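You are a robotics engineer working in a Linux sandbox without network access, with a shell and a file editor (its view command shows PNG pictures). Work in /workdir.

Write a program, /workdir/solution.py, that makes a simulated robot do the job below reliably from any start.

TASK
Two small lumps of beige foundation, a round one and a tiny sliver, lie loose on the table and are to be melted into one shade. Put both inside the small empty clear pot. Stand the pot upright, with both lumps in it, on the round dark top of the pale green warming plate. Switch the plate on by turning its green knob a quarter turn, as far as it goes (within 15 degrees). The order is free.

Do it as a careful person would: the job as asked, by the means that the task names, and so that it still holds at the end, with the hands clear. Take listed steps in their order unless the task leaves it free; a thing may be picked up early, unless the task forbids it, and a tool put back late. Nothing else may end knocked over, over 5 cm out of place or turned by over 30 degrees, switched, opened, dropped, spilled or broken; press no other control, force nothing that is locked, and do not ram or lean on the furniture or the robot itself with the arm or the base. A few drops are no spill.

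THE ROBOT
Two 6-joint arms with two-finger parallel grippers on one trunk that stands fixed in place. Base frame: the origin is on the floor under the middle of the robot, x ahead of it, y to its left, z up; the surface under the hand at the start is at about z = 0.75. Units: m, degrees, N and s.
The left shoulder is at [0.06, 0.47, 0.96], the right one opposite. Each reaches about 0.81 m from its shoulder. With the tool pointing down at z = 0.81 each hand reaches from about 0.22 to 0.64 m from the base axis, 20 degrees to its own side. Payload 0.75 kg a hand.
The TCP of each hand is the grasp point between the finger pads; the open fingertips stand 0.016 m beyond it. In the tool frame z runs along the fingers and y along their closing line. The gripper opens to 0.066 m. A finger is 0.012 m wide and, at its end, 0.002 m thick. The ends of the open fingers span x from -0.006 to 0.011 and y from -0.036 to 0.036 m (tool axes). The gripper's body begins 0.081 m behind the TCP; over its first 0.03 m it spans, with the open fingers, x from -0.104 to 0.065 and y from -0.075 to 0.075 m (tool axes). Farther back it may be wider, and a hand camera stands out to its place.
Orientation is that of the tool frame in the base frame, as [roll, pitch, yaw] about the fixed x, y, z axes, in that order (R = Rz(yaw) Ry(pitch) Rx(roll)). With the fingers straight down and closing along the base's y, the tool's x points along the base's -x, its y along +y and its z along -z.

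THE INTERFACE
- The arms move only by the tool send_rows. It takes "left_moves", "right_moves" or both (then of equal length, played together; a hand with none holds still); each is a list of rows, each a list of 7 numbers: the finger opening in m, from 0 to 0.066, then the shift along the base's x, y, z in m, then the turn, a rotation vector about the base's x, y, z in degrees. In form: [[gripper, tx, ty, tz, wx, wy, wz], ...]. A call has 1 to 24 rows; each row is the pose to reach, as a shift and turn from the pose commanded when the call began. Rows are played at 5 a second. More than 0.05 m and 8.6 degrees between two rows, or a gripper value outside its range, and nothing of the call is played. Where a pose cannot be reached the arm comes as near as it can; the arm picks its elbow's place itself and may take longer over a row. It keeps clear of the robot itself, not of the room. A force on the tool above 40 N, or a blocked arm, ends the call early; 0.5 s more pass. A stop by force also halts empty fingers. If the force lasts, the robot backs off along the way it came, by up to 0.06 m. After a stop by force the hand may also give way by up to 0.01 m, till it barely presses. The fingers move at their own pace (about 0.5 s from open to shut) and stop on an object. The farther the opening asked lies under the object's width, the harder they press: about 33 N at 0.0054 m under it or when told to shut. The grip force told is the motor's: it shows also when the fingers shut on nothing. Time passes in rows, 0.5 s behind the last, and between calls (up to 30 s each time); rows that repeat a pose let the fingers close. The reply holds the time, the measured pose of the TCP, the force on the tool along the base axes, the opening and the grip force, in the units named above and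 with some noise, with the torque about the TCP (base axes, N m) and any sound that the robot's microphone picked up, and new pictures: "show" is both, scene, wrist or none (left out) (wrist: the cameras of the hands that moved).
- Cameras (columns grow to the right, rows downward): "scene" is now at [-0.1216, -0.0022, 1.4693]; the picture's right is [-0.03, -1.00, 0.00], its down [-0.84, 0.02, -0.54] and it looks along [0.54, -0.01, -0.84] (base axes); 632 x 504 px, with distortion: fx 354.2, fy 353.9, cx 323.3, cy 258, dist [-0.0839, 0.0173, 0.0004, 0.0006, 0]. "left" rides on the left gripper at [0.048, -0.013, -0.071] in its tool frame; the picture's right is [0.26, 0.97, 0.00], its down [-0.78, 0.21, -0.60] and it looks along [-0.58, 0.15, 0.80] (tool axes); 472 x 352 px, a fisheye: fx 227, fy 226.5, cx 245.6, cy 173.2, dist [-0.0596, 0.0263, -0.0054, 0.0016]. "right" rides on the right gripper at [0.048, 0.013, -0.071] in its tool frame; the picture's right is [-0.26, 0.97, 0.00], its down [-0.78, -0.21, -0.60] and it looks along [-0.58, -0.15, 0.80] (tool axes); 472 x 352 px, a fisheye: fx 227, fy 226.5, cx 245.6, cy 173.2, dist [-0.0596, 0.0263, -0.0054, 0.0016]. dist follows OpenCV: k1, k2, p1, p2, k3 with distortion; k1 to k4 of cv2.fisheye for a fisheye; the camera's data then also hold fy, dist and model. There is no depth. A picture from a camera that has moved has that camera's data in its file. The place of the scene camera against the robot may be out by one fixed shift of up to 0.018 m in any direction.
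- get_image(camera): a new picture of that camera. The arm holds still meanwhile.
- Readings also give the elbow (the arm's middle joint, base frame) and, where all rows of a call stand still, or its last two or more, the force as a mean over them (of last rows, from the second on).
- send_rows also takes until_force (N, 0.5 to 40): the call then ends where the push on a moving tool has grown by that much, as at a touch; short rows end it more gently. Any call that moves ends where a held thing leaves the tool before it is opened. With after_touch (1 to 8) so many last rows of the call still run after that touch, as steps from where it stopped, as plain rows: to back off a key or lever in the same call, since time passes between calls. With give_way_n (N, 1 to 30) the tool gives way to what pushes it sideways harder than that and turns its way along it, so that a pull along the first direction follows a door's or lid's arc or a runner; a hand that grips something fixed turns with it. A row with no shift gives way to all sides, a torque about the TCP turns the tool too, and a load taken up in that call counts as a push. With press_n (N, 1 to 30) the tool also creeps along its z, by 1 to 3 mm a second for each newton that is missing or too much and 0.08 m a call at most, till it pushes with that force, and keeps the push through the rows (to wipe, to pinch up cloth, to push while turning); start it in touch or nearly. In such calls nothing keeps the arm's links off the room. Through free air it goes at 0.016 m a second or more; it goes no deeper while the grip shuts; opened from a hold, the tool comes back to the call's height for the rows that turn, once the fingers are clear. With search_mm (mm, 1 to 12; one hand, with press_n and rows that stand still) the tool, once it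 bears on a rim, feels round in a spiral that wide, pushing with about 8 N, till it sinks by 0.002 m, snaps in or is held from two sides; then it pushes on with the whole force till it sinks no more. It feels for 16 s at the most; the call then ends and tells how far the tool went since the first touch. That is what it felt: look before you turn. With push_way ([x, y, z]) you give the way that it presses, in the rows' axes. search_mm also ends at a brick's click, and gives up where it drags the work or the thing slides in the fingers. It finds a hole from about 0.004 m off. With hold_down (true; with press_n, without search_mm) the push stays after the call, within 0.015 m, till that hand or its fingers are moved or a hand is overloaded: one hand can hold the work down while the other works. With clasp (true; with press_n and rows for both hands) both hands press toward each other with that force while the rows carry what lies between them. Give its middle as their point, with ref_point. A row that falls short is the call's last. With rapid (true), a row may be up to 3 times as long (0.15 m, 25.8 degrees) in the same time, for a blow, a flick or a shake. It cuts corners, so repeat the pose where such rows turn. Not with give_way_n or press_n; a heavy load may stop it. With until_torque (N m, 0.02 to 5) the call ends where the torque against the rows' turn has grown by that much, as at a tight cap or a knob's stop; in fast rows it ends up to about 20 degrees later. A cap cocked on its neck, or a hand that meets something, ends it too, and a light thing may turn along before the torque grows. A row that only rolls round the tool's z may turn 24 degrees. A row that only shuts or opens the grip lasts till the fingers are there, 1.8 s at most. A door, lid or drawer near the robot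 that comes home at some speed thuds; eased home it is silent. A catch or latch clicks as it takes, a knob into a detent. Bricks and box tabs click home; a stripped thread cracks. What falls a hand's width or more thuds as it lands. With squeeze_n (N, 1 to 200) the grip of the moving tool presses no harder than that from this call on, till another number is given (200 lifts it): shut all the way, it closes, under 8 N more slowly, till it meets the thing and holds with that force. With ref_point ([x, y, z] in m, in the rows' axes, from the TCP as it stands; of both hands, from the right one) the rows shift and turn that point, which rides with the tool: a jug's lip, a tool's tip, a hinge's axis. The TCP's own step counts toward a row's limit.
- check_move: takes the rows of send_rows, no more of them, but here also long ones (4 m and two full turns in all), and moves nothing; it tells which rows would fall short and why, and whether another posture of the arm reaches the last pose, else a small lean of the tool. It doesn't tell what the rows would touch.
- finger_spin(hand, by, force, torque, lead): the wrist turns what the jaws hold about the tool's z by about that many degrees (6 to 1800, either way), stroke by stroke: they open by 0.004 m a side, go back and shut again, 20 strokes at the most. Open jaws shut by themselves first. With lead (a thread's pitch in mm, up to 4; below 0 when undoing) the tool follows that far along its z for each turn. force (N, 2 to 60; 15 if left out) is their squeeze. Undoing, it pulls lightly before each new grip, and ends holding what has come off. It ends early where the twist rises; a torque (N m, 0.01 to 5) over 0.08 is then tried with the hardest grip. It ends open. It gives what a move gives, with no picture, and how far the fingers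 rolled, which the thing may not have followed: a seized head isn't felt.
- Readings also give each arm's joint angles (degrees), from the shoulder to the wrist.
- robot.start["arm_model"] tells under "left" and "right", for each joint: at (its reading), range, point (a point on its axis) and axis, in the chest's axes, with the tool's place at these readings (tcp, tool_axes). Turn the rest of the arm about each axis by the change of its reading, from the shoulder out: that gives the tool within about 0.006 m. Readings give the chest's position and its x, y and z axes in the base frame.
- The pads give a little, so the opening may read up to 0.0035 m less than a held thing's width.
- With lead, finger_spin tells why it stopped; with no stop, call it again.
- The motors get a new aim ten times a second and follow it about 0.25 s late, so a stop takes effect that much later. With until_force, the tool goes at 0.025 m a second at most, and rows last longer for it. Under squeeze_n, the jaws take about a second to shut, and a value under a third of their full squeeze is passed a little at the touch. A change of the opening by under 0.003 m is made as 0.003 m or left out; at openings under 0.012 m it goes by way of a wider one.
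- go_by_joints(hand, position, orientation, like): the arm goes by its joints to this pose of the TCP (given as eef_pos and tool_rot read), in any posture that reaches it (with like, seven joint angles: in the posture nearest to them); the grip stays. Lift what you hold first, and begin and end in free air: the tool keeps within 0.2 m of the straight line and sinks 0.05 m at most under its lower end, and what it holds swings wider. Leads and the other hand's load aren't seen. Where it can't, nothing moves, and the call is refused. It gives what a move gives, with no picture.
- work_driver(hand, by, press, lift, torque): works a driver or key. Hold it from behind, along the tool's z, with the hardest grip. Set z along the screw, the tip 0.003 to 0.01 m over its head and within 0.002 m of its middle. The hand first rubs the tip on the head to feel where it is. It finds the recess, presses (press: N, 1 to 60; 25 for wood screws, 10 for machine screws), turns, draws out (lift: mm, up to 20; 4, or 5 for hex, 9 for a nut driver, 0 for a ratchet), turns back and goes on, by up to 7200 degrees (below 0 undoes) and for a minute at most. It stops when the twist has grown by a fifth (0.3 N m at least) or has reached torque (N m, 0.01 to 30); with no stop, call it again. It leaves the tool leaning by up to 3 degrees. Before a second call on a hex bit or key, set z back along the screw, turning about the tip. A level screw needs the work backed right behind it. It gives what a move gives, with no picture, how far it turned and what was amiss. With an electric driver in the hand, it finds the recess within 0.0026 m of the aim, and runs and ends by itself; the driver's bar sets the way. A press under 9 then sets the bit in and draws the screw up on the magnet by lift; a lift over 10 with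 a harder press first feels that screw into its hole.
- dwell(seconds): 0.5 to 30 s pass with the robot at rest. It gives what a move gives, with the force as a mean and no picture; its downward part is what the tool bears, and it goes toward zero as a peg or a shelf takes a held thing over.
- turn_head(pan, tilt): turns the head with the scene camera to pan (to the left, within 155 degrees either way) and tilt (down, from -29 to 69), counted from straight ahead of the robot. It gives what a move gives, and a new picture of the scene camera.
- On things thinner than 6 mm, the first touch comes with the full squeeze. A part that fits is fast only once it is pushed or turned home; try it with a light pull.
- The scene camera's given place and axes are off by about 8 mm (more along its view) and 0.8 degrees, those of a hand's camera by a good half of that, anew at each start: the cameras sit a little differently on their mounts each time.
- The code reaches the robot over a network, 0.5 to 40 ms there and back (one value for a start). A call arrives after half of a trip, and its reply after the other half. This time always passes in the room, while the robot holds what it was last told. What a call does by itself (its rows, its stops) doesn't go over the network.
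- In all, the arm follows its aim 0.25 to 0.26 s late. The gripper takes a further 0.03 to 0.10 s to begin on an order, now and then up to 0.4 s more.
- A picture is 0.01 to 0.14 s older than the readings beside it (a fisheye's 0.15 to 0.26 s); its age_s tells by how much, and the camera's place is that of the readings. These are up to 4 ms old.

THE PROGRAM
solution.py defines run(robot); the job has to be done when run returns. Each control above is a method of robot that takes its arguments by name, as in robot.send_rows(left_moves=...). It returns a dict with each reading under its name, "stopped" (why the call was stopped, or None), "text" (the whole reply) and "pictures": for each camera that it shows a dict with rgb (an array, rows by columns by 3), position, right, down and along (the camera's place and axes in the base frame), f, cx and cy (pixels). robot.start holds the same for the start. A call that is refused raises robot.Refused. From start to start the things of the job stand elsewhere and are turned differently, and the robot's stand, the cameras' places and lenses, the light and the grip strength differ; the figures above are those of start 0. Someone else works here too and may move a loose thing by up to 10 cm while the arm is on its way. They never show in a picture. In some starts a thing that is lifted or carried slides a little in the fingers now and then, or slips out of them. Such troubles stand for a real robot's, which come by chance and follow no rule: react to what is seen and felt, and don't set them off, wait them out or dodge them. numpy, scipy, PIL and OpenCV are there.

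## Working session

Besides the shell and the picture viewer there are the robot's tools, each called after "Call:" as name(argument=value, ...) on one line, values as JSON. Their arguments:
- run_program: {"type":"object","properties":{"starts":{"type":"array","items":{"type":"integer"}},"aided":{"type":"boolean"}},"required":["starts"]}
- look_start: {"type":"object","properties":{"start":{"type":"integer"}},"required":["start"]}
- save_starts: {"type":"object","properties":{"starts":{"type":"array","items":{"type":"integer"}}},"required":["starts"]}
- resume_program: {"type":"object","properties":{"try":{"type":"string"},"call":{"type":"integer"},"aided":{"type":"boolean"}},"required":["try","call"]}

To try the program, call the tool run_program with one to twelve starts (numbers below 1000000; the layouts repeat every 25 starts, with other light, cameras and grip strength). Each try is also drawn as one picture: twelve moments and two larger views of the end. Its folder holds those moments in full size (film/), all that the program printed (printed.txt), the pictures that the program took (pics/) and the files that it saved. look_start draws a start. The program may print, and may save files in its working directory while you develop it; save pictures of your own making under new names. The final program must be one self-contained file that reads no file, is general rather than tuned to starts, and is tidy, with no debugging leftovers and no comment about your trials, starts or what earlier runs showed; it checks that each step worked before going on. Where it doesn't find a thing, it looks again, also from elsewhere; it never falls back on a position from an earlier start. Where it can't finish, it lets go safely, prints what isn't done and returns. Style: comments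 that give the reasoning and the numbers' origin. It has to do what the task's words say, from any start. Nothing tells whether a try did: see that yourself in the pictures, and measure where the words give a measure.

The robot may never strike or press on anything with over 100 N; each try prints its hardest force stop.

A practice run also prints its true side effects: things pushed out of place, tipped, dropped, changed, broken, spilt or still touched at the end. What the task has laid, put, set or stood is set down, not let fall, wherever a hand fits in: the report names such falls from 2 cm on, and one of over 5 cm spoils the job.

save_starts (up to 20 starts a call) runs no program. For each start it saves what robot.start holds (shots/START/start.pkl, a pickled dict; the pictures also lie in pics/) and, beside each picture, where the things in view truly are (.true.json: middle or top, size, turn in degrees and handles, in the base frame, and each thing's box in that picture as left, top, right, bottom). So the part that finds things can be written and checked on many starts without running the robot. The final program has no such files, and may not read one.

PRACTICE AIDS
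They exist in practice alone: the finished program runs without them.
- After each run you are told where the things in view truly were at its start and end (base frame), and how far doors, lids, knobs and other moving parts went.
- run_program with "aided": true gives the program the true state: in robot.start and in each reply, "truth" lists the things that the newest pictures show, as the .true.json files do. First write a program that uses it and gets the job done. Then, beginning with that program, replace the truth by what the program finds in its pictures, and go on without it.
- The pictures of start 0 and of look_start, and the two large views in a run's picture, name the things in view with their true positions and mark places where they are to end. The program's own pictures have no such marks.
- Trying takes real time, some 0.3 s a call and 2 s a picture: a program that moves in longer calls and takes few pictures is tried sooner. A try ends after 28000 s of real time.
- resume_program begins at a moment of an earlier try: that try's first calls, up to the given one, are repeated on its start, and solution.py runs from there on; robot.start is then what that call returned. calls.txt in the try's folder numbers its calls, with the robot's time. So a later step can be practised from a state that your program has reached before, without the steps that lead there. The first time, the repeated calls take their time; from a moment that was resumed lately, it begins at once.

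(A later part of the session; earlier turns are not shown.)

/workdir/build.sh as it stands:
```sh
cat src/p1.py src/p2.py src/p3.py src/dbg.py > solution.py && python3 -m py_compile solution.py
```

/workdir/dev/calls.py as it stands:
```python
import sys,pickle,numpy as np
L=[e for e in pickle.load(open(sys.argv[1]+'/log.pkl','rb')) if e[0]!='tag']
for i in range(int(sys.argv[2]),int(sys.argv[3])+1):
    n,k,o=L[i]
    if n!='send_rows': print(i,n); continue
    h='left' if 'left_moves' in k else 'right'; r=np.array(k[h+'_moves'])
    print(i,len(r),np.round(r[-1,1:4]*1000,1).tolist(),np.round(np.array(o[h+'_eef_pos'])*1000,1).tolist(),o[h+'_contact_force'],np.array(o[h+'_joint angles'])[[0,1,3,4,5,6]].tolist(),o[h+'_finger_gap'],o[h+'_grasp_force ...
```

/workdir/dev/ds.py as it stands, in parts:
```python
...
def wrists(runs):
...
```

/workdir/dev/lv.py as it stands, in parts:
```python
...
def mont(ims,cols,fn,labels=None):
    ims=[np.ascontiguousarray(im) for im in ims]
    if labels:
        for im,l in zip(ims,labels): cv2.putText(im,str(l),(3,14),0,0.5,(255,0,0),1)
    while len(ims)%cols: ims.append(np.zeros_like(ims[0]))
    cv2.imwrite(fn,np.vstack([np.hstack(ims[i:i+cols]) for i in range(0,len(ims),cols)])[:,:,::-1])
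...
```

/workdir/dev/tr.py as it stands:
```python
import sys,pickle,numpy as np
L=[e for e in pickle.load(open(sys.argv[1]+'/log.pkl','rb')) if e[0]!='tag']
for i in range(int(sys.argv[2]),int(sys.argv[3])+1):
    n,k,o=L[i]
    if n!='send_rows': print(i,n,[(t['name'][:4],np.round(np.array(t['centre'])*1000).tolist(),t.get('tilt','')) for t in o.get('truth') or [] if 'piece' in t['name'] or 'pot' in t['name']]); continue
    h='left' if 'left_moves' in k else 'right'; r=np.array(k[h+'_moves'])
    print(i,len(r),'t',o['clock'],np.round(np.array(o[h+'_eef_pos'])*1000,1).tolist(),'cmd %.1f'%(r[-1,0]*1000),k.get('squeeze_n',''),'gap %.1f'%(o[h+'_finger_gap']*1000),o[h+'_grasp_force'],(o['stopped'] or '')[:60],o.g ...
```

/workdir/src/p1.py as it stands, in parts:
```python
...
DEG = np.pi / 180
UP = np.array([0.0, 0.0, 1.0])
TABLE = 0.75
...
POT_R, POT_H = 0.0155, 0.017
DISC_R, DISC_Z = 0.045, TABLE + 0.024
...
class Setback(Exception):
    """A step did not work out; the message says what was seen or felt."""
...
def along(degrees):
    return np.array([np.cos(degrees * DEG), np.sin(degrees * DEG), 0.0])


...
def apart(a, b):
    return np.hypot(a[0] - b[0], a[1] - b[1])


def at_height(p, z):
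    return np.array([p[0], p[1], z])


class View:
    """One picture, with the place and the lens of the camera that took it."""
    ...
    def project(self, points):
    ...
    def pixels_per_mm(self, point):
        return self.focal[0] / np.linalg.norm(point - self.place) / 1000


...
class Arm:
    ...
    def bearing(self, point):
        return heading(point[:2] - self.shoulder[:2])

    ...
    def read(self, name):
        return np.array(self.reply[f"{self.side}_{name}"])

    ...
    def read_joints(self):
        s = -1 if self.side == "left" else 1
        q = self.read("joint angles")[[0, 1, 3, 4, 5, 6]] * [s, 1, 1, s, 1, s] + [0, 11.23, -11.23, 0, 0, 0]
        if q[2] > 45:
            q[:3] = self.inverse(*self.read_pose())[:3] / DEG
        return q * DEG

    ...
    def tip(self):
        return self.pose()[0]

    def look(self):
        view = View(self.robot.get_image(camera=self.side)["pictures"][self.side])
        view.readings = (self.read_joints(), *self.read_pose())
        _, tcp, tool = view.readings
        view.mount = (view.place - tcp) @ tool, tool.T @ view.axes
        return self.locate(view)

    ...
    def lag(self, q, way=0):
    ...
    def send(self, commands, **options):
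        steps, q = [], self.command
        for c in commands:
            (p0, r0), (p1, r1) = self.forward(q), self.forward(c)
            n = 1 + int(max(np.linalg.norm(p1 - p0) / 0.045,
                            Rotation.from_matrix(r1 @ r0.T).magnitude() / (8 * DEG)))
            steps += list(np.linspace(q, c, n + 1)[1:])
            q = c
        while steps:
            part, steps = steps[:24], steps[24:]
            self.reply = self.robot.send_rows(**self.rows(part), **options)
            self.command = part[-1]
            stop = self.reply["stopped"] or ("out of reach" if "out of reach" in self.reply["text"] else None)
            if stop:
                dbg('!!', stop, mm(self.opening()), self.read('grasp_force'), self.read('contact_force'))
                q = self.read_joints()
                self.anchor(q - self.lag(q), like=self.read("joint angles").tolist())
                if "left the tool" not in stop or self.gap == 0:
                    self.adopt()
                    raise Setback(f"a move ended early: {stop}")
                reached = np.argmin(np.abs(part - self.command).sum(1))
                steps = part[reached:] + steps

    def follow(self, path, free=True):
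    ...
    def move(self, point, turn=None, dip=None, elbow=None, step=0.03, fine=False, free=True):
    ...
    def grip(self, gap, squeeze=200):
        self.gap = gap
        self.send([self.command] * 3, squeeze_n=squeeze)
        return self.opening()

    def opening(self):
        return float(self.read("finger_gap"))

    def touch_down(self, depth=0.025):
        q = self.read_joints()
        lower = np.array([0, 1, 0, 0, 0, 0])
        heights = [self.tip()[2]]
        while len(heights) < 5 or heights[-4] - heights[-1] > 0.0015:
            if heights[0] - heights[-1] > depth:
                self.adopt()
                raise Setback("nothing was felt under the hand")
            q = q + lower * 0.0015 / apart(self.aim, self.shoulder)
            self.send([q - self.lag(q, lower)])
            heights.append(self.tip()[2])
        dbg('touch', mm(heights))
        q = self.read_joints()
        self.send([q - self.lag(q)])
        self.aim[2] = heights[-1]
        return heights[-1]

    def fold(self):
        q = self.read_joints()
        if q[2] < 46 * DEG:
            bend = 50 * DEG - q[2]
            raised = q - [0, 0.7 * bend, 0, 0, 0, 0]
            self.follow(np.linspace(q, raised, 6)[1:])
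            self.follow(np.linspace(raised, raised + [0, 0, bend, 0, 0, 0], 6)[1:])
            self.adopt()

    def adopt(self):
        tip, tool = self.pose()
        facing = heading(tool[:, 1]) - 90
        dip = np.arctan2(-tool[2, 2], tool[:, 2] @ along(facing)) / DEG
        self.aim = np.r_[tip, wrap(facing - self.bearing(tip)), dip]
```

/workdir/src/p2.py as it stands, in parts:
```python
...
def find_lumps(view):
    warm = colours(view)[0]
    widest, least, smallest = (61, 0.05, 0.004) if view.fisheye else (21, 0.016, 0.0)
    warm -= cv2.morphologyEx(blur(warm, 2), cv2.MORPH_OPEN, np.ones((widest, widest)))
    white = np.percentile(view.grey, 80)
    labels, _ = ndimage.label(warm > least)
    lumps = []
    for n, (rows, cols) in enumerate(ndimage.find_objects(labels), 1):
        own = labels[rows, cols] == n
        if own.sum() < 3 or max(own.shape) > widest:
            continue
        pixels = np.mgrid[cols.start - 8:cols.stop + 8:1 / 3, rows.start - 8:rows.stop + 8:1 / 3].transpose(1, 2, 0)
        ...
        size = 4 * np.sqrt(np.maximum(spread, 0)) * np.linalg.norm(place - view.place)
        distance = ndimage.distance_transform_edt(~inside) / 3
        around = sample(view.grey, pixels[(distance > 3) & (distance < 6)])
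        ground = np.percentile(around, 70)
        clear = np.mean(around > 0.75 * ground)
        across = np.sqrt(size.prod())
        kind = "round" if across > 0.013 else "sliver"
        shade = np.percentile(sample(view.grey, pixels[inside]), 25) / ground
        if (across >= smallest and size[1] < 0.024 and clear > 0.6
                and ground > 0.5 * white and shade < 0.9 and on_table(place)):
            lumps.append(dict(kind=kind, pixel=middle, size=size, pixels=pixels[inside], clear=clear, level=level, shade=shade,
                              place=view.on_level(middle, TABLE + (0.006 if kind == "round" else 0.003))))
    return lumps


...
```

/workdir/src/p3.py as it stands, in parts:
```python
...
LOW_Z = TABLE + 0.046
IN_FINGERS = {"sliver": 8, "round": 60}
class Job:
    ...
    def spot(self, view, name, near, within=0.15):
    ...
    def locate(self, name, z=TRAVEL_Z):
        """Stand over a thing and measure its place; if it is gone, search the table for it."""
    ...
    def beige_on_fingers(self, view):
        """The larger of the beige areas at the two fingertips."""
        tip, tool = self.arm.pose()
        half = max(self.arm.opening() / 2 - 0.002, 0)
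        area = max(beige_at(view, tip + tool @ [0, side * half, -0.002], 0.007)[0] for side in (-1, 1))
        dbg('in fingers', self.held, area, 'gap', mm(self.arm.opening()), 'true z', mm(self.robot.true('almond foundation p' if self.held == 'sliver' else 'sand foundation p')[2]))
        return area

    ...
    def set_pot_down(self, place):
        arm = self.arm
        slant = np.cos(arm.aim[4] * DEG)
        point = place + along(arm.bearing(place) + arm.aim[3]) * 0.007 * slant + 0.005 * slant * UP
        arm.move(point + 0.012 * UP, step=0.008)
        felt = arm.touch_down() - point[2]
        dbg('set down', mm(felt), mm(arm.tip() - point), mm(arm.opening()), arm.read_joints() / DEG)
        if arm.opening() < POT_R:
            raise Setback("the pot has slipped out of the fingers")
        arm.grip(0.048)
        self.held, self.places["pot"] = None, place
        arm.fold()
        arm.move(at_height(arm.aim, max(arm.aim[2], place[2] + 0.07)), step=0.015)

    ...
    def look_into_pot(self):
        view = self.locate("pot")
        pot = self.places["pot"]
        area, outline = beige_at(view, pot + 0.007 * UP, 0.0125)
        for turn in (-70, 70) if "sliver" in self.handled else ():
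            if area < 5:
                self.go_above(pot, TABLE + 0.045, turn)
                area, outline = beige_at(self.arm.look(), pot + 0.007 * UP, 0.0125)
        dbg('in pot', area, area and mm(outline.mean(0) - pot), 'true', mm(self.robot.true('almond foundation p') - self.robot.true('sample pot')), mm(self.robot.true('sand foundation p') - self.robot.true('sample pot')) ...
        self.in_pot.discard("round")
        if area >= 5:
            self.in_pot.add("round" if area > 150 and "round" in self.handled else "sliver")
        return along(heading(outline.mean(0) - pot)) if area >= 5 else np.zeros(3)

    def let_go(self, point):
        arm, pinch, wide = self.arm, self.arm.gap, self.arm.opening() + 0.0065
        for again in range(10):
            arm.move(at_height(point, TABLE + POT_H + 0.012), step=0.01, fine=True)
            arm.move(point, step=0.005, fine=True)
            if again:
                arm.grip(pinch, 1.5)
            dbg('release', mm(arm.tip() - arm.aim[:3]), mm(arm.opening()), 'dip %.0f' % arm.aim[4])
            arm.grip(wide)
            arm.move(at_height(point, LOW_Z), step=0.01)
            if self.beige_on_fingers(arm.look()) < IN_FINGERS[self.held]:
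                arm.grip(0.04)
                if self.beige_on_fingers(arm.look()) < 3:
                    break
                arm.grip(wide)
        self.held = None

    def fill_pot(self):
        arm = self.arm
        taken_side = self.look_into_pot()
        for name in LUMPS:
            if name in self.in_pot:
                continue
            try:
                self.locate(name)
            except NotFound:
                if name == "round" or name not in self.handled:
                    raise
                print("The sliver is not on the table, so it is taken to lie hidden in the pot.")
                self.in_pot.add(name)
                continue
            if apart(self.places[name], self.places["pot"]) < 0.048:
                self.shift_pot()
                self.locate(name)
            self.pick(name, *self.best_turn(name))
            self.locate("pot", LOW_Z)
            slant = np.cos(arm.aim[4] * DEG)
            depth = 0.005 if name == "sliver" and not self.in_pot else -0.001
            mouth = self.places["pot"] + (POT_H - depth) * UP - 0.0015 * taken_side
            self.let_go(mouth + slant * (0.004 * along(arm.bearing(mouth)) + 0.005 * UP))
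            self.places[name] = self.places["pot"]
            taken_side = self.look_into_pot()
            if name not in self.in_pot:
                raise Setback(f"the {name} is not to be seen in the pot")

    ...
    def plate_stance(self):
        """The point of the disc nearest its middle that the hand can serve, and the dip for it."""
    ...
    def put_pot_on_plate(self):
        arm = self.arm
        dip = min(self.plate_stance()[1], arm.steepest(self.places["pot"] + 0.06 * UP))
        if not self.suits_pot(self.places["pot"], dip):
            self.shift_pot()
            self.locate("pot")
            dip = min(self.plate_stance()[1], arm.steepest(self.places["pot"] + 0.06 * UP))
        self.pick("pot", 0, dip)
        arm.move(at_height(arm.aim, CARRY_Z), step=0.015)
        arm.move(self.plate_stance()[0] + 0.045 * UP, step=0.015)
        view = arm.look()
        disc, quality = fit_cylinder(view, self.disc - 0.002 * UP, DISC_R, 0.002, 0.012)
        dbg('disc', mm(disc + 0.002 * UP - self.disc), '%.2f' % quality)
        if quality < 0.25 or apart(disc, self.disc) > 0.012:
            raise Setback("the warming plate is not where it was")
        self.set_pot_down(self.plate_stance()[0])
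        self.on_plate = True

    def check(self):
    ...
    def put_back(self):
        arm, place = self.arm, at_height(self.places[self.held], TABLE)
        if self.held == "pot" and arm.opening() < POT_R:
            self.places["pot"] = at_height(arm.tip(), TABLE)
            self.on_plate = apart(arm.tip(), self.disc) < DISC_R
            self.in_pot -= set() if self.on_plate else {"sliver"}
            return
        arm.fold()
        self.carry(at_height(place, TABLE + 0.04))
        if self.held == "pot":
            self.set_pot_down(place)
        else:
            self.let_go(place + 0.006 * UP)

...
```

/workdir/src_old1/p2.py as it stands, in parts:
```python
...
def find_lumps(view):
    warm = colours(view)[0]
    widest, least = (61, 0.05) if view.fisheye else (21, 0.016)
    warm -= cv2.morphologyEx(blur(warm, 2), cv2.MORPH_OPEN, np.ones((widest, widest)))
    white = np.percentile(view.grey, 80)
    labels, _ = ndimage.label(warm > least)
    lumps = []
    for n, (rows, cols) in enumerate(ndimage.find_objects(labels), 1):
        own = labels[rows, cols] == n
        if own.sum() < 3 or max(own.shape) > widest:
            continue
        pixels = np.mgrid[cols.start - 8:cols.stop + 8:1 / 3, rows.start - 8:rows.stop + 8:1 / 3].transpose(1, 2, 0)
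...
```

```bash
cd /workdir && python3 dev/calls.py runs/026_start3 288 316 | cut -c1-150; python3 dev/tr.py runs/026_start3 117 128 | cut -c1-150
```

```text
288 24 [330.6, 128.2, 3.3] [648.6, 199.1, 828.9] [-19.3, 9.4, 5.1] [24.8, 44.2, 82.2, -4.0, 2.8, -0.1] 0.0299 9.4 
289 13 [108.7, 44.6, 13.5] [758.8, 244.9, 830.4] [-23.6, 9.3, 0.2] [18.2, 62.3, 45.0, -3.3, 22.0, -0.9] 0.0299 10.1 
290 get_image
291 9 [5.7, -2.1, -28.0] [764.0, 243.8, 800.9] [21.9, -7.0, -2.7] [18.2, 67.2, 41.2, -3.7, 20.7, -0.5] 0.0299 10.1 
292 1 [-2.3, 0.6, -15.5] [764.1, 243.5, 800.8] [10.2, -2.8, 3.4] [18.2, 67.2, 41.4, -3.6, 20.3, -0.5] 0.0299 9.5 
293 1 [-0.3, 0.1, -1.5] [763.1, 243.9, 797.2] [-9.4, 4.7, 4.0] [18.2, 67.4, 41.4, -4.0, 20.5, -0.3] 0.0299 9.6 
294 1 [-0.3, 0.1, -1.5] [762.8, 244.3, 796.4] [-1.9, 0.9, 3.9] [18.2, 67.5, 41.4, -4.0, 20.5, -0.2] 0.0299 10.0 
295 1 [-0.3, 0.1, -1.5] [762.6, 244.2, 795.5] [-6.9, 2.7, 5.6] [18.2, 67.5, 41.4, -4.0, 20.5, -0.2] 0.0299 9.7 
296 1 [-0.3, 0.1, -1.5] [762.2, 244.4, 792.8] [-2.5, 1.0, 5.4] [18.2, 67.8, 41.4, -4.1, 20.4, -0.2] 0.0299 9.9 
297 1 [-0.3, 0.1, -1.5] [762.2, 244.2, 791.9] [-29.8, 11.0, 5.9] [18.2, 67.9, 41.3, -3.7, 20.5, -0.3] 0.0299 9.4 
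298 1 [-0.3, 0.1, -1.5] [762.1, 244.1, 791.8] [-26.1, 9.4, 8.0] [18.2, 67.9, 41.2, -3.6, 20.7, -0.4] 0.0299 9.4 
299 1 [-0.3, 0.1, -1.5] [762.2, 244.1, 791.8] [-29.6, 9.4, 9.3] [18.2, 67.9, 41.1, -3.6, 20.7, -0.4] 0.0299 9.9 
300 1 [3.4, -1.2, 16.3] [763.0, 243.8, 793.9] [-28.2, 10.6, 3.3] [18.2, 68.0, 40.8, -3.9, 20.9, -0.2] 0.0299 9.6 
301 3 [0.0, 0.0, 0.0] [763.4, 243.0, 794.7] [-6.3, 1.9, 3.1] [18.2, 68.0, 40.7, -3.6, 20.7, -0.2] 0.0479 0.1 
302 9 [13.0, -4.3, 191.2] [770.9, 241.2, 830.1] [2.4, -1.2, 4.0] [18.2, 65.4, 40.6, -4.3, 20.4, 0.2] 0.0479 0.0 stopped in row 4 (left hand): the forc
303 go_by_joints
304 3 [0.0, 0.0, 0.0] [770.5, 241.7, 828.5] [11.5, -3.2, -0.4] [18.3, 65.4, 40.9, -4.7, 20.1, 0.4] 0.0479 0.1 
305 9 [3.1, -2.0, 186.3] [775.7, 240.3, 863.6] [-15.9, 5.9, 3.1] [18.3, 62.5, 41.3, -5.4, 19.7, 1.0] 0.0479 0.0 stopped in row 4 (left hand): the forc
306 go_by_joints
307 3 [0.0, 0.0, 0.0] [775.6, 240.7, 863.1] [15.7, -5.4, 0.6] [18.3, 62.5, 41.3, -5.9, 19.8, 1.4] 0.0479 0.0 
308 9 [-4.2, 2.0, 183.6] [776.2, 241.2, 880.9] [-25.4, 9.2, 3.1] [18.3, 60.8, 42.1, -6.7, 19.6, 2.1] 0.0479 0.1 stopped in row 3 (left hand): the forc
309 go_by_joints
310 3 [0.0, 0.0, 0.0] [776.3, 241.6, 880.4] [-0.4, -0.7, 0.0] [18.3, 60.8, 42.1, -7.2, 19.6, 2.5] 0.0479 0.0 
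311 9 [-6.7, 2.8, 176.1] [777.3, 241.6, 899.2] [-22.3, 9.0, 1.0] [18.3, 59.1, 42.4, -7.6, 19.8, 2.8] 0.0479 0.0 stopped in row 3 (left hand): the forc
312 go_by_joints
313 3 [0.0, 0.0, 0.0] [777.2, 242.0, 898.8] [17.4, -5.8, 1.6] [18.4, 59.1, 42.5, -8.0, 19.7, 3.1] 0.0479 0.0 
314 9 [-10.7, 2.6, 171.4] [771.2, 242.4, 1072.9] [16.6, -6.8, 4.8] [18.5, 45.8, 42.8, -8.3, 19.2, 3.3] 0.0479 0.1 
315 9 [-36.4, 12.2, -156.7] [729.5, 256.7, 917.4] [12.8, -3.2, 1.5] [18.4, 45.8, 61.6, -8.0, 19.6, 3.2] 0.0479 0.0 
316 6 [-0.7, 0.0, -0.5] [729.2, 255.1, 917.4] [12.0, -5.8, 2.1] [18.3, 45.8, 61.7, -5.2, 19.3, 1.6] 0.0479 0.1 
117 10 t 190.4 [325.1, 100.1, 810.4] cmd 1.5  gap 1.4 2.3  
118 get_image [('almo', [319.0, 102.0, 798.0], ''), ('samp', [263.0, 76.0, 758.0], 0), ('sand', [339.0, 20.0, 756.0], '')]
119 14 t 193.8 [275.4, 58.5, 810.1] cmd 1.5  gap 1.4 2.6  
120 get_image [('almo', [271.0, 64.0, 798.0], ''), ('samp', [263.0, 76.0, 758.0], 0), ('sand', [339.0, 20.0, 756.0], '')]
121 8 t 196.0 [266.9, 71.3, 793.2] cmd 1.5  gap 1.4 2.3  
122 9 t 198.3 [266.6, 71.3, 775.6] cmd 1.5  gap 1.4 2.0  
123 4 t 199.6 [266.4, 71.2, 775.7] cmd 1.5  gap 1.4 2.5  
124 4 t 200.9 [266.1, 71.6, 774.8] cmd 1.5  gap 1.4 2.2  
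125 4 t 202.3 [266.6, 71.6, 776.8] cmd 1.5  gap 1.4 2.5  
126 3 t 203.6 [266.6, 71.5, 776.9] cmd 7.9 200 gap 8.8 0.1  
127 9 t 205.9 [267.6, 71.4, 811.4] cmd 7.9  gap 8.8 0.1  
128 get_image [('almo', [269.0, 100.0, 751.0], ''), ('samp', [263.0, 76.0, 758.0], 0), ('sand', [339.0, 20.0, 756.0], '')]
```

```bash
cd /workdir && grep -v -E "knob|turned|touch|lifted" runs/026_start21/dbg.txt | cut -c1-130 | sed 's/stopped in row//; s/the commanded pose is now the measured one//' | tail -n +8 | head -75; grep -E "touch|disc \[|set down" runs/026_start10/dbg.txt | tail -5
```

```text
[27] survey 0 [('sliver', [279.0, 112.0]), ('round', [297.0, 33.0]), ('pot', [314.0, 224.0])] [[778.0, 240.0], [736.0, 298.0]]
[82] pot ['0.68'] 0.23 [306.6 223.5 750.2]
[82] in pot 0.0 0.0 true [ -36. -111.   -5.] [ -16. -191.   -2.]
[84] sliver [275.  111.1 753. ] [3.4 8.9] 1.00 -179
[89] sliver [275.8 112.2 753. ] [3.7 9.2] 1.00 180
[101] down 34.75 [ 0.3 -0.1  2.7] 4.4
[104] grip sliver 60 90 2.2 1.3 [-0.1 -0.5  0.5]
[106] in fingers sliver 27.0 gap 2.2 true z 798.0
[107] !!  15 (left hand): the held thing left the tool;  2.2 0.9 [ 4.3 -5.
[110] pot ['0.85'] 0.28 [307.3 223.6 749. ]
[112] release [-0.1  0.7 -0.2] 1.8 dip 90
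[115] in fingers sliver 12.0 gap 7.4 true z 793.0
[118] release [-1.  -0.3  0.1] 1.9 dip 90
[121] in fingers sliver 25.25 gap 7.8 true z 795.0
[125] release [-0.6  1.1 -0.6] 1.9 dip 90
[128] in fingers sliver 0.0 gap 8.0 true z 751.0
[130] in fingers sliver 0.0 gap 40.0 true z 751.0
[151] SETBACK the pot is not to be found
[155] survey 0 [('round', [297.0, 33.0]), ('sliver', [309.0, 221.0]), ('pot', [256.0, 268.0])] [[780.0, 240.0], [738.0, 298.0]]
[159] pot ['0.74'] 0.23 [247.3 267.5 747.7]
[164] in pot 0.0 0.0 true [ 54. -46.  -7.] [  42. -236.   -2.]
[167] sliver [302.5 221.9 756. ] [12.1 15.1] 1.00 175
[172] sliver [301.  221.9 756. ] [12.3 14.6] 1.00 175
[183] down 155.25 [ 0.4 -2.2  5.7] 13.5
[185] grip sliver 40 90 1.8 3.3 [-0.9 -0.7  0. ]
[186] !!  3 (left hand): the held thing left the tool;  0.8 0.3 [-5.2  4.1
[189] in fingers sliver 10.25 gap 0.6 true z 793.0
[191] pot ['0.84'] 0.29 [247.6 267.9 750.1]
[194] release [-0.7  0.1 -0.2] 0.6 dip 90
[197] in fingers sliver 0.0 gap 7.4 true z 752.0
[199] in fingers sliver 23.5 gap 40.3 true z 752.0
[203] release [ 0.2 -0.6  0.2] 1.9 dip 90
[206] in fingers sliver 0.0 gap 8.0 true z 752.0
[208] in fingers sliver 23.75 gap 40.0 true z 752.0
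[212] release [0.  0.2 0.4] 1.9 dip 90
[215] in fingers sliver 0.0 gap 8.2 true z 752.0
[217] in fingers sliver 21.25 gap 40.2 true z 752.0
[224] release [ 0.4 -0.   0.1] 0.2 dip 90
[227] in fingers sliver 0.0 gap 6.6 true z 752.0
[229] in fingers sliver 25.25 gap 40.5 true z 752.0
[234] release [-0.3  0.  -0.6] 1.9 dip 90
[237] in fingers sliver 0.0 gap 8.0 true z 752.0
[239] in fingers sliver 22.5 gap 40.0 true z 752.0
[247] release [-0.6  0.3 -0.1] 1.9 dip 90
[250] in fingers sliver 0.0 gap 8.0 true z 752.0
[252] in fingers sliver 23.75 gap 40.0 true z 752.0
[257] release [ 0.3 -0.7  0.6] 1.9 dip 90
[260] in fingers sliver 0.0 gap 7.8 true z 752.0
[262] in fingers sliver 22.75 gap 39.8 true z 752.0
[266] release [ 0.   0.5 -0.5] 1.9 dip 90
[269] in fingers sliver 0.0 gap 8.0 true z 752.0
[271] in fingers sliver 23.0 gap 40.0 true z 752.0
[276] release [ 0.4 -0.7  0.4] 1.8 dip 90
[279] in fingers sliver 0.0 gap 7.4 true z 752.0
[281] in fingers sliver 24.5 gap 40.3 true z 752.0
[289] release [ 0.5 -0.6 -0. ] 1.9 dip 90
[292] in fingers sliver 0.0 gap 8.0 true z 752.0
[294] in fingers sliver 24.5 gap 40.0 true z 752.0
[298] pot ['0.85'] 0.26 [248.4 267.2 748.5]
[303] in pot 0.0 0.0 true [  1. -33.  -6.] [  42. -236.   -2.]
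[303] SETBACK the sliver is not to be seen in the pot
[307] survey 0 [('round', [297.0, 33.0]), ('pot', [256.0, 268.0]), ('sliver', [260.0, 235.0])] [[780.0, 240.0], [738.0, 298.0]]
[309] pot ['0.69'] 0.23 [248.1 267.4 747.1]
[314] in pot 0.0 0.0 true [  1. -33.  -6.] [  42. -236.   -2.]
[317] sliver [250.7 234.1 753. ] [ 4.  21.6] 1.00 -178
[319] sliver [251.  234.2 753. ] [ 3.9 22. ] 1.00 -179
[327] shift pot [340. 190. 750.]
[331] pot ['0.96'] 0.30 [248.  267.9 749.8]
[343] grip pot 30 90 29.4 12.9 [ 0.2 -0.1 -0.1]
[357] set down 1.1 [-2.8  5.2  1.4] 29.6 [-44.61  40.54  97.33  -5.2   42.9  -30.2 ]
[361] sliver [250.1 233.3 753. ] [ 3.9 22.1] 1.00 -179
[366] sliver [250.4 233.4 753. ] [ 3.7 22.6] 1.00 -180
[377] down 85.0 [ 1.3 -1.7  2.8] 5.0
[379] grip sliver 50 90 1.9 1.2 [ 0.9 -0.1 -0.6]
[381] in fingers sliver 30.25 gap 1.8 true z 797.0
[178] touch [758.5 757.2 756.3 755.4 755.2 755.2]
[187] disc [0.3 0.1 2.4] 0.71
[192] touch [790.6 788.  787.7 787.1 787.1]
[193] set down 8.4 [-1.5  0.4  8.3] 29.7 [-23.5   78.23  31.37   2.9   19.3    0.2 ]
[201] knob [ -1.5 -11.3   0. ] 0.70 0.042 disc [ -3.7 -11.8   3.6] 0.57 69.6
```

```bash
cd /workdir && cat > src/x1.py <<'E'

def dbg(*a): print(*a)
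def mm(x): return np.round(np.array(x, float) * 1000, 1)
def run(robot):
    arm=Arm(robot,'left')
    arm.gap=0.048
    q=arm.read_joints()
    arm.command=q-arm.lag(q)
    def show(t): print(t, np.round(arm.read_joints()/DEG,1).tolist(), arm.read('contact_force').tolist(), arm.reply['stopped'] and arm.reply['stopped'][:20])
    show('start')
    for bias,step in ((0,1.0),(-0.6,1.0),(-1,1.0),(0,1.0),(-0.6,2.9),(-1,2.9),(0,2.9)):
        way=np.array([0,-1,bias,0,0,0])
        path=[q-np.array([0,step*DEG*i,0,0,0,0]) for i in range(1,4)]
        try:
            arm.send([p-arm.lag(p,way) for p in path]); q=path[-1]
        except Setback as s:
            q=arm.read_joints()
        show((bias,step))
E
cat src/p1.py src/p2.py src/x1.py > solution.py
```

```text
(no output)
```

Call:
resume_program(try="026_start3", call=301)

```text
start 3: the program ran to its end; ended at 446 s after 8 calls; force stops 1, the hardest at 40 N; side effects: none; picture: runs/027_start3/film.png
truly, at the start (base frame, m): almond foundation piece middle [0.319, 0.1, 0.753]; sample pot middle [0.263, 0.076, 0.758], turned -145.0 degrees; sand foundation piece middle [0.339, 0.02, 0.756]; warming plate top [0.819, 0.229, 0.774], turned -179.0 degrees; warming plate knob middle [0.785, 0.292, 0.779], turned to 0.0 degrees (shut 0.0, open 90.0); foundation brush middle [0.485, 0.203, 0.757], turned 88.0 degrees; green cosmetic spatula middle [0.539, -0.067, 0.756], turned 6.0 degrees; small lip brush middle [0.516, 0.19, 0.754], turned 93.0 degrees; metal tamper middle [0.575, 0.12, 0.775], turned -90.0 degrees; palette lid middle [0.69, -0.1, 0.762], turned to -0.0 degrees (shut 0.0, open 175.0); white work board middle [0.62, -0.245, 0.751], turned -88.0 degrees; black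 makeup palette middle [0.69, -0.1, 0.756], turned -89.0 degrees; sand foundation stick middle [0.663, -0.228, 0.784], turned 90.0 degrees; sand cream pan middle [0.712, -0.073, 0.756], turned -90.0 degrees
truly, at the end (base frame, m): almond foundation piece middle [0.776, 0.261, 0.781]; sample pot middle [0.77, 0.256, 0.783], turned -100.0 degrees; sand foundation piece middle [0.768, 0.252, 0.783]; warming plate top [0.79, 0.248, 0.774], turned -178.0 degrees; warming plate knob middle [0.755, 0.311, 0.779], turned to 90.0 degrees (shut 0.0, open 90.0); warming plate plug middle [0.937, 0.29, 0.818], turned -90.0 degrees
truly, parts that move: warming plate knob turns from 0 (shut) to 90 (open) degrees: 0 at the start, 0 to 90 on the way, 90 at the end; palette lid turns from 0 (shut) to 175 (open) degrees: -0 at the start, -0 to -0 on the way, -0 at the end; top organiser drawer slides from 0 (shut) to 90 (open) mm: 0 at the start, 0 to 0 on the way, 0 at the end; middle organiser drawer slides from 0 (shut) to 90 (open) mm: 0 at the start, 0 to 0 on the way, 0 at the end; bottom organiser drawer slides from 0 (shut) to 90 (open) mm: 0 at the start, 0 to 0 on the way, 0 at the end
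start [-18.2, 79.2, 29.5, 3.6, 20.7, 0.2] [-6.1, 2.9, 3.1] None
(0, 1.0) [-18.3, 76.4, 29.6, 3.9, 20.9, 0.0] [6.1, -2.7, -8.7] None
(-0.6, 1.0) [-18.3, 73.0, 29.3, 2.7, 20.9, 1.3] [29.5, -11.3, -6.0] None
(-1, 1.0) [-18.3, 70.1, 29.3, 3.9, 20.9, 0.0] [3.6, -1.7, -9.0] None
(0, 1.0) [-18.3, 67.5, 29.3, 4.0, 21.0, 0.0] [3.6, -1.0, -8.6] None
!! stopped in row 3 (left hand): the force on the tool passed its limit at 40 N (the readings are from after the stop); the commanded pose is now the measured one 47.9 0.1 [-32.4  11.3  -4.1]
(-0.6, 2.9) [-18.3, 64.3, 29.8, 4.0, 21.2, 0.0] [-11.8, 4.8, -1.9] None
(-1, 2.9) [-18.4, 55.4, 29.5, 4.2, 21.7, -0.1] [4.0, -0.6, -6.2] None
(0, 2.9) [-18.5, 46.2, 30.1, 4.7, 21.2, -0.6] [32.7, -10.8, 11.7] None
```

```bash
cd /workdir && python3 - <<'E'
def rep(a,b):
    global p
    assert p.count(a)==1,(p.count(a),a)
    p=p.replace(a,b)
def between(a,b): return p[p.index(a):p.index(b)]
p=open('src/p1.py').read()
rep(between("            raised = q - [0, 0.7","            self.adopt()\n\n    def adopt"),
'''            raised = q - [0, 0.7 * bend, 0, 0, 0, 0]
            self.follow(np.linspace(q, raised, 13)[1:] - [0, 0, 0.15 * DEG, 0, 0, 0], free=False)
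            q = self.read_joints()
            self.follow(np.linspace(q, q + [0, 0, bend, 0, 0, 0], 13)[1:] + [0, 0.15 * DEG, 0, 0, 0, 0], free=False)
''')
rep("while len(heights) < 5 or heights[-4] - heights[-1] > 0.0015:","while len(heights) < 6 or heights[-5] - heights[-1] > 0.0015:")
open('src/p1.py','w').write(p)

p=open('src/p2.py').read()
rep("across >= smallest and size[1] < 0.024","smallest <= across < 0.021 and size[1] < 0.03")
open('src/p2.py','w').write(p)

p=open('src/p3.py').read()
rep('''        self.held, self.places["pot"] = None, place
''','''        self.held, self.places["pot"], self.on_plate = None, place, apart(place, self.disc) < DISC_R
''')
rep('''        self.set_pot_down(self.plate_stance()[0])
        self.on_plate = True
''','''        self.set_pot_down(self.plate_stance()[0])
''')
rep('''"round" if area > 150 and''','''"round" if area > 180 and''')
rep(between("    def let_go(","    def fill_pot("),'''    def lower_to(self, point):
        self.arm.move(at_height(point, TABLE + POT_H + 0.012), step=0.01, fine=True)
        self.arm.move(point, step=0.005, fine=True)

    def let_go(self, point):
        arm, pinch, wide = self.arm, self.arm.gap, self.arm.opening() + 0.0065

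        def shows_at(gap):
            arm.grip(gap)
            return self.beige_on_fingers(arm.look()) > 3

        for _ in range(10):
            dbg('release', mm(arm.tip() - arm.aim[:3]), mm(arm.opening()), 'dip %.0f' % arm.aim[4])
            arm.grip(wide)
            arm.move(at_height(point, LOW_Z), step=0.01)
            if self.beige_on_fingers(arm.look()) < IN_FINGERS[self.held]:
                if not (shows_at(0.025) and shows_at(0.055)):
                    self.held = None
                    return
                arm.grip(wide)
            self.lower_to(point)
            arm.grip(pinch, 1.5)
        raise Setback(f"the {self.held} sticks to the fingers")

    def put_into_pot(self, taken_side):
        arm = self.arm
        depth = 0.005 if self.held == "sliver" and not self.in_pot else -0.001
        for _ in range(3):
            view = self.locate("pot", LOW_Z)
            if self.held == "round" and self.beige_on_fingers(view) < IN_FINGERS["round"]:
                self.held = None
                raise Setback("the round lump has slipped out of the fingers")
            pot, slant = self.places["pot"], np.cos(arm.aim[4] * DEG)
            point = pot + (POT_H - depth) * UP - 0.0015 * taken_side + slant * (0.004 * along(arm.bearing(pot)) + 0.005 * UP)
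            self.lower_to(point)
            dbg('last look')
            if self.spot(arm.look(), "pot", pot, 0.006) is not None:
                break
        self.let_go(point)

''')
rep(between('''            self.locate("pot", LOW_Z)
            slant''','''            self.places[name] = self.places["pot"]'''),'''            self.put_into_pot(taken_side)
''')
rep('''    def fill_pot(self):
        arm = self.arm
''','''    def fill_pot(self):
''')
rep('''            self.let_go(place + 0.006 * UP)''','''            self.lower_to(place + 0.006 * UP)
            self.let_go(place + 0.006 * UP)''')
open('src/p3.py','w').write(p)
E
sh build.sh; cat dev/e4.py | head -30; python3 dev/e4.py 'runs/026*' | tail -12 | cut -c1-250
```

```text
import sys; sys.path.insert(0,'dev')
from ds import *
exec(open('src/p1.py').read()+open('src/p2.py').read())
S={'s':[],'r':[]}; miss=[]; false=[]
for lab,p,T,TT in wrists(sys.argv[1]):
    if 'tcp' not in p or p['tcp'][2]<0.84: continue
    v=View(p); L=find_lumps(v); used=set()
    for k,n in (('s','almond foundation piece'),('r','sand foundation piece')):
        if n in T and T[n][2]<0.758 and ('sample pot' not in T or apart(T[n],T['sample pot'])>0.016):
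            c=[i for i,l in enumerate(L) if apart(l['place'],T[n])<0.028]
            if c:
                used|=set(c); l=L[c[0]]
                S[k].append((np.sqrt(l['size'].prod())*1000,l['size'][0]*1000,l['size'][1]*1000,l['shade'],l['clear'],apart(T[n],p['tcp'])*1000))
            elif apart(T[n],p['tcp'])<0.05: miss.append((lab,k))
    false+=[(lab,l['kind'],l['place'].round(3),(l['size']*1000).round(1),round(l['clear'],2)) for i,l in enumerate(L) if i not in used and apart(l['place'],p['tcp'])<0.16]
for k in S:
    a=np.array(S[k]); print(k,len(a)); print(np.percentile(a[a[:,5]<50],[0,5,50,95,100],axis=0)); print(np.percentile(a[(a[:,5]>=50)&(a[:,5]<160)],[0,5,50,95,100],axis=0))
print(miss); print(*false[:20],sep='\n')
('026:11:160', 'round', array([0.31, 0.18, 0.76]), array([16.4, 21.6]), np.float64(0.93))
('026:11:201', 'round', array([0.71, 0.22, 0.76]), array([15.1, 17. ]), np.float64(0.83))
('026:11:202', 'round', array([0.71, 0.22, 0.76]), array([15.1, 17.5]), np.float64(0.83))
('026:12:108', 'sliver', array([0.43, 0.01, 0.75]), array([ 4.8, 11.3]), np.float64(0.95))
('026:12:142', 'round', array([0.43, 0.02, 0.76]), array([15.4, 21.1]), np.float64(0.96))
('026:12:183', 'round', array([0.67, 0.22, 0.76]), array([14.3, 23.1]), np.float64(0.91))
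('026:12:184', 'round', array([0.67, 0.22, 0.76]), array([14.2, 23.4]), np.float64(0.91))
('026:15:88', 'round', array([0.44, 0.25, 0.76]), array([14.2, 29.5]), np.float64(0.64))
('026:15:88', 'sliver', array([0.44, 0.28, 0.75]), array([3.4, 8.2]), np.float64(0.7))
('026:15:88', 'sliver', array([0.48, 0.13, 0.75]), array([ 2.8, 22.2]), np.float64(0.76))
('026:15:122', 'sliver', array([0.38, 0.15, 0.75]), array([ 8.3, 14. ]), np.float64(1.0))
('026:15:122', 'round', array([0.44, 0.25, 0.76]), array([14.2, 29.5]), np.float64(0.63))
```

```bash
cd /workdir && cat > dev/e9.py <<'E'
import sys; sys.path.insert(0,'dev')
from ds import *
exec(open('src/p1.py').read()+open('src/p2.py').read())
F=[];Tr=[]
for d in sorted(glob.glob(sys.argv[1])):
  for lab,p,T,TT in wrists(d):
    if 'tcp' not in p or p['tcp'][2]<0.79 or p['gap']<0.02: continue
    v=View(p)
    for l in find_lumps(v):
        if apart(l['place'],p['tcp'])>0.17: continue
        near=[n for n in ('almond foundation piece','sand foundation piece','sample pot') if n in T and np.linalg.norm(v.project(T[n])-l['pixel'])/v.pixels_per_mm(T[n])<25]
        c=np.clip(l['pixel'].astype(int),40,[430,310]); im=cv2.resize(v.rgb[c[1]-40:c[1]+40,c[0]-40:c[0]+40].astype(np.uint8),None,fx=1.75,fy=1.75,interpolation=cv2.INTER_CUBIC)
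        rec=(l['clear'],lab,(l['size']*1000).round(),l['level'],l['shade'],im)
        if not near: F.append(rec)
        elif 'sample pot' not in near: Tr.append(rec)
print(len(Tr),'true clear',np.percentile([t[0] for t in Tr],[0,2,5,10,20,50]),'level',np.percentile([t[3] for t in Tr],[0,2,50,100]),'shade',np.percentile([t[4] for t in Tr],[0,2,50,100]))
print(len(F),'false clear',np.percentile([t[0] for t in F],[0,50,80,90,100]),'level',np.percentile([t[3] for t in F],[0,25,50,75,100]))
F.sort(key=lambda f:-f[0]); F=F[:30]
mont([f[5] for f in F],10,'dev/v.png',['%.2f %dx%d %.2f'%(f[0],*f[2],f[3]) for f in F])
E
python3 dev/e9.py 'runs/026*'
```

```text
301 true clear [0.6  0.64 0.76 0.92 1.   1.  ] level [0.11 0.11 0.15 0.2 ] shade [0.34 0.38 0.57 0.74]
43 false clear [0.61 0.77 0.86 0.92 1.  ] level [0.05 0.07 0.12 0.12 0.15]
```

View /workdir/dev/v.png

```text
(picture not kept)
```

```bash
cd /workdir && python3 - <<'E'
def rep(a,b):
    global p
    assert p.count(a)==1,(p.count(a),a)
    p=p.replace(a,b)
p=open('src/p2.py').read()
rep('''    widest, least, smallest = (61, 0.05, 0.004) if view.fisheye else (21, 0.016, 0.0)
''','''    widest, least = (61, 0.05) if view.fisheye else (21, 0.016)
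''')
rep('''        if (smallest <= across < 0.021 and size[1] < 0.03 and clear > 0.6
''','''        if view.fisheye and (across < 0.004 or level < 0.085):
            continue
        if (across < 0.021 and size[1] < (0.032 if clear > 0.92 else 0.024) and clear > 0.6
''')
open('src/p2.py','w').write(p)
E
sh build.sh; python3 dev/e9.py 'runs/02[25]*'
```

```text
390 true clear [0.6  0.64 0.71 0.85 1.   1.  ] level [0.11 0.12 0.15 0.21] shade [0.36 0.39 0.58 0.74]
14 false clear [0.78 1.   1.   1.   1.  ] level [0.09 0.11 0.12 0.13 0.15]
```

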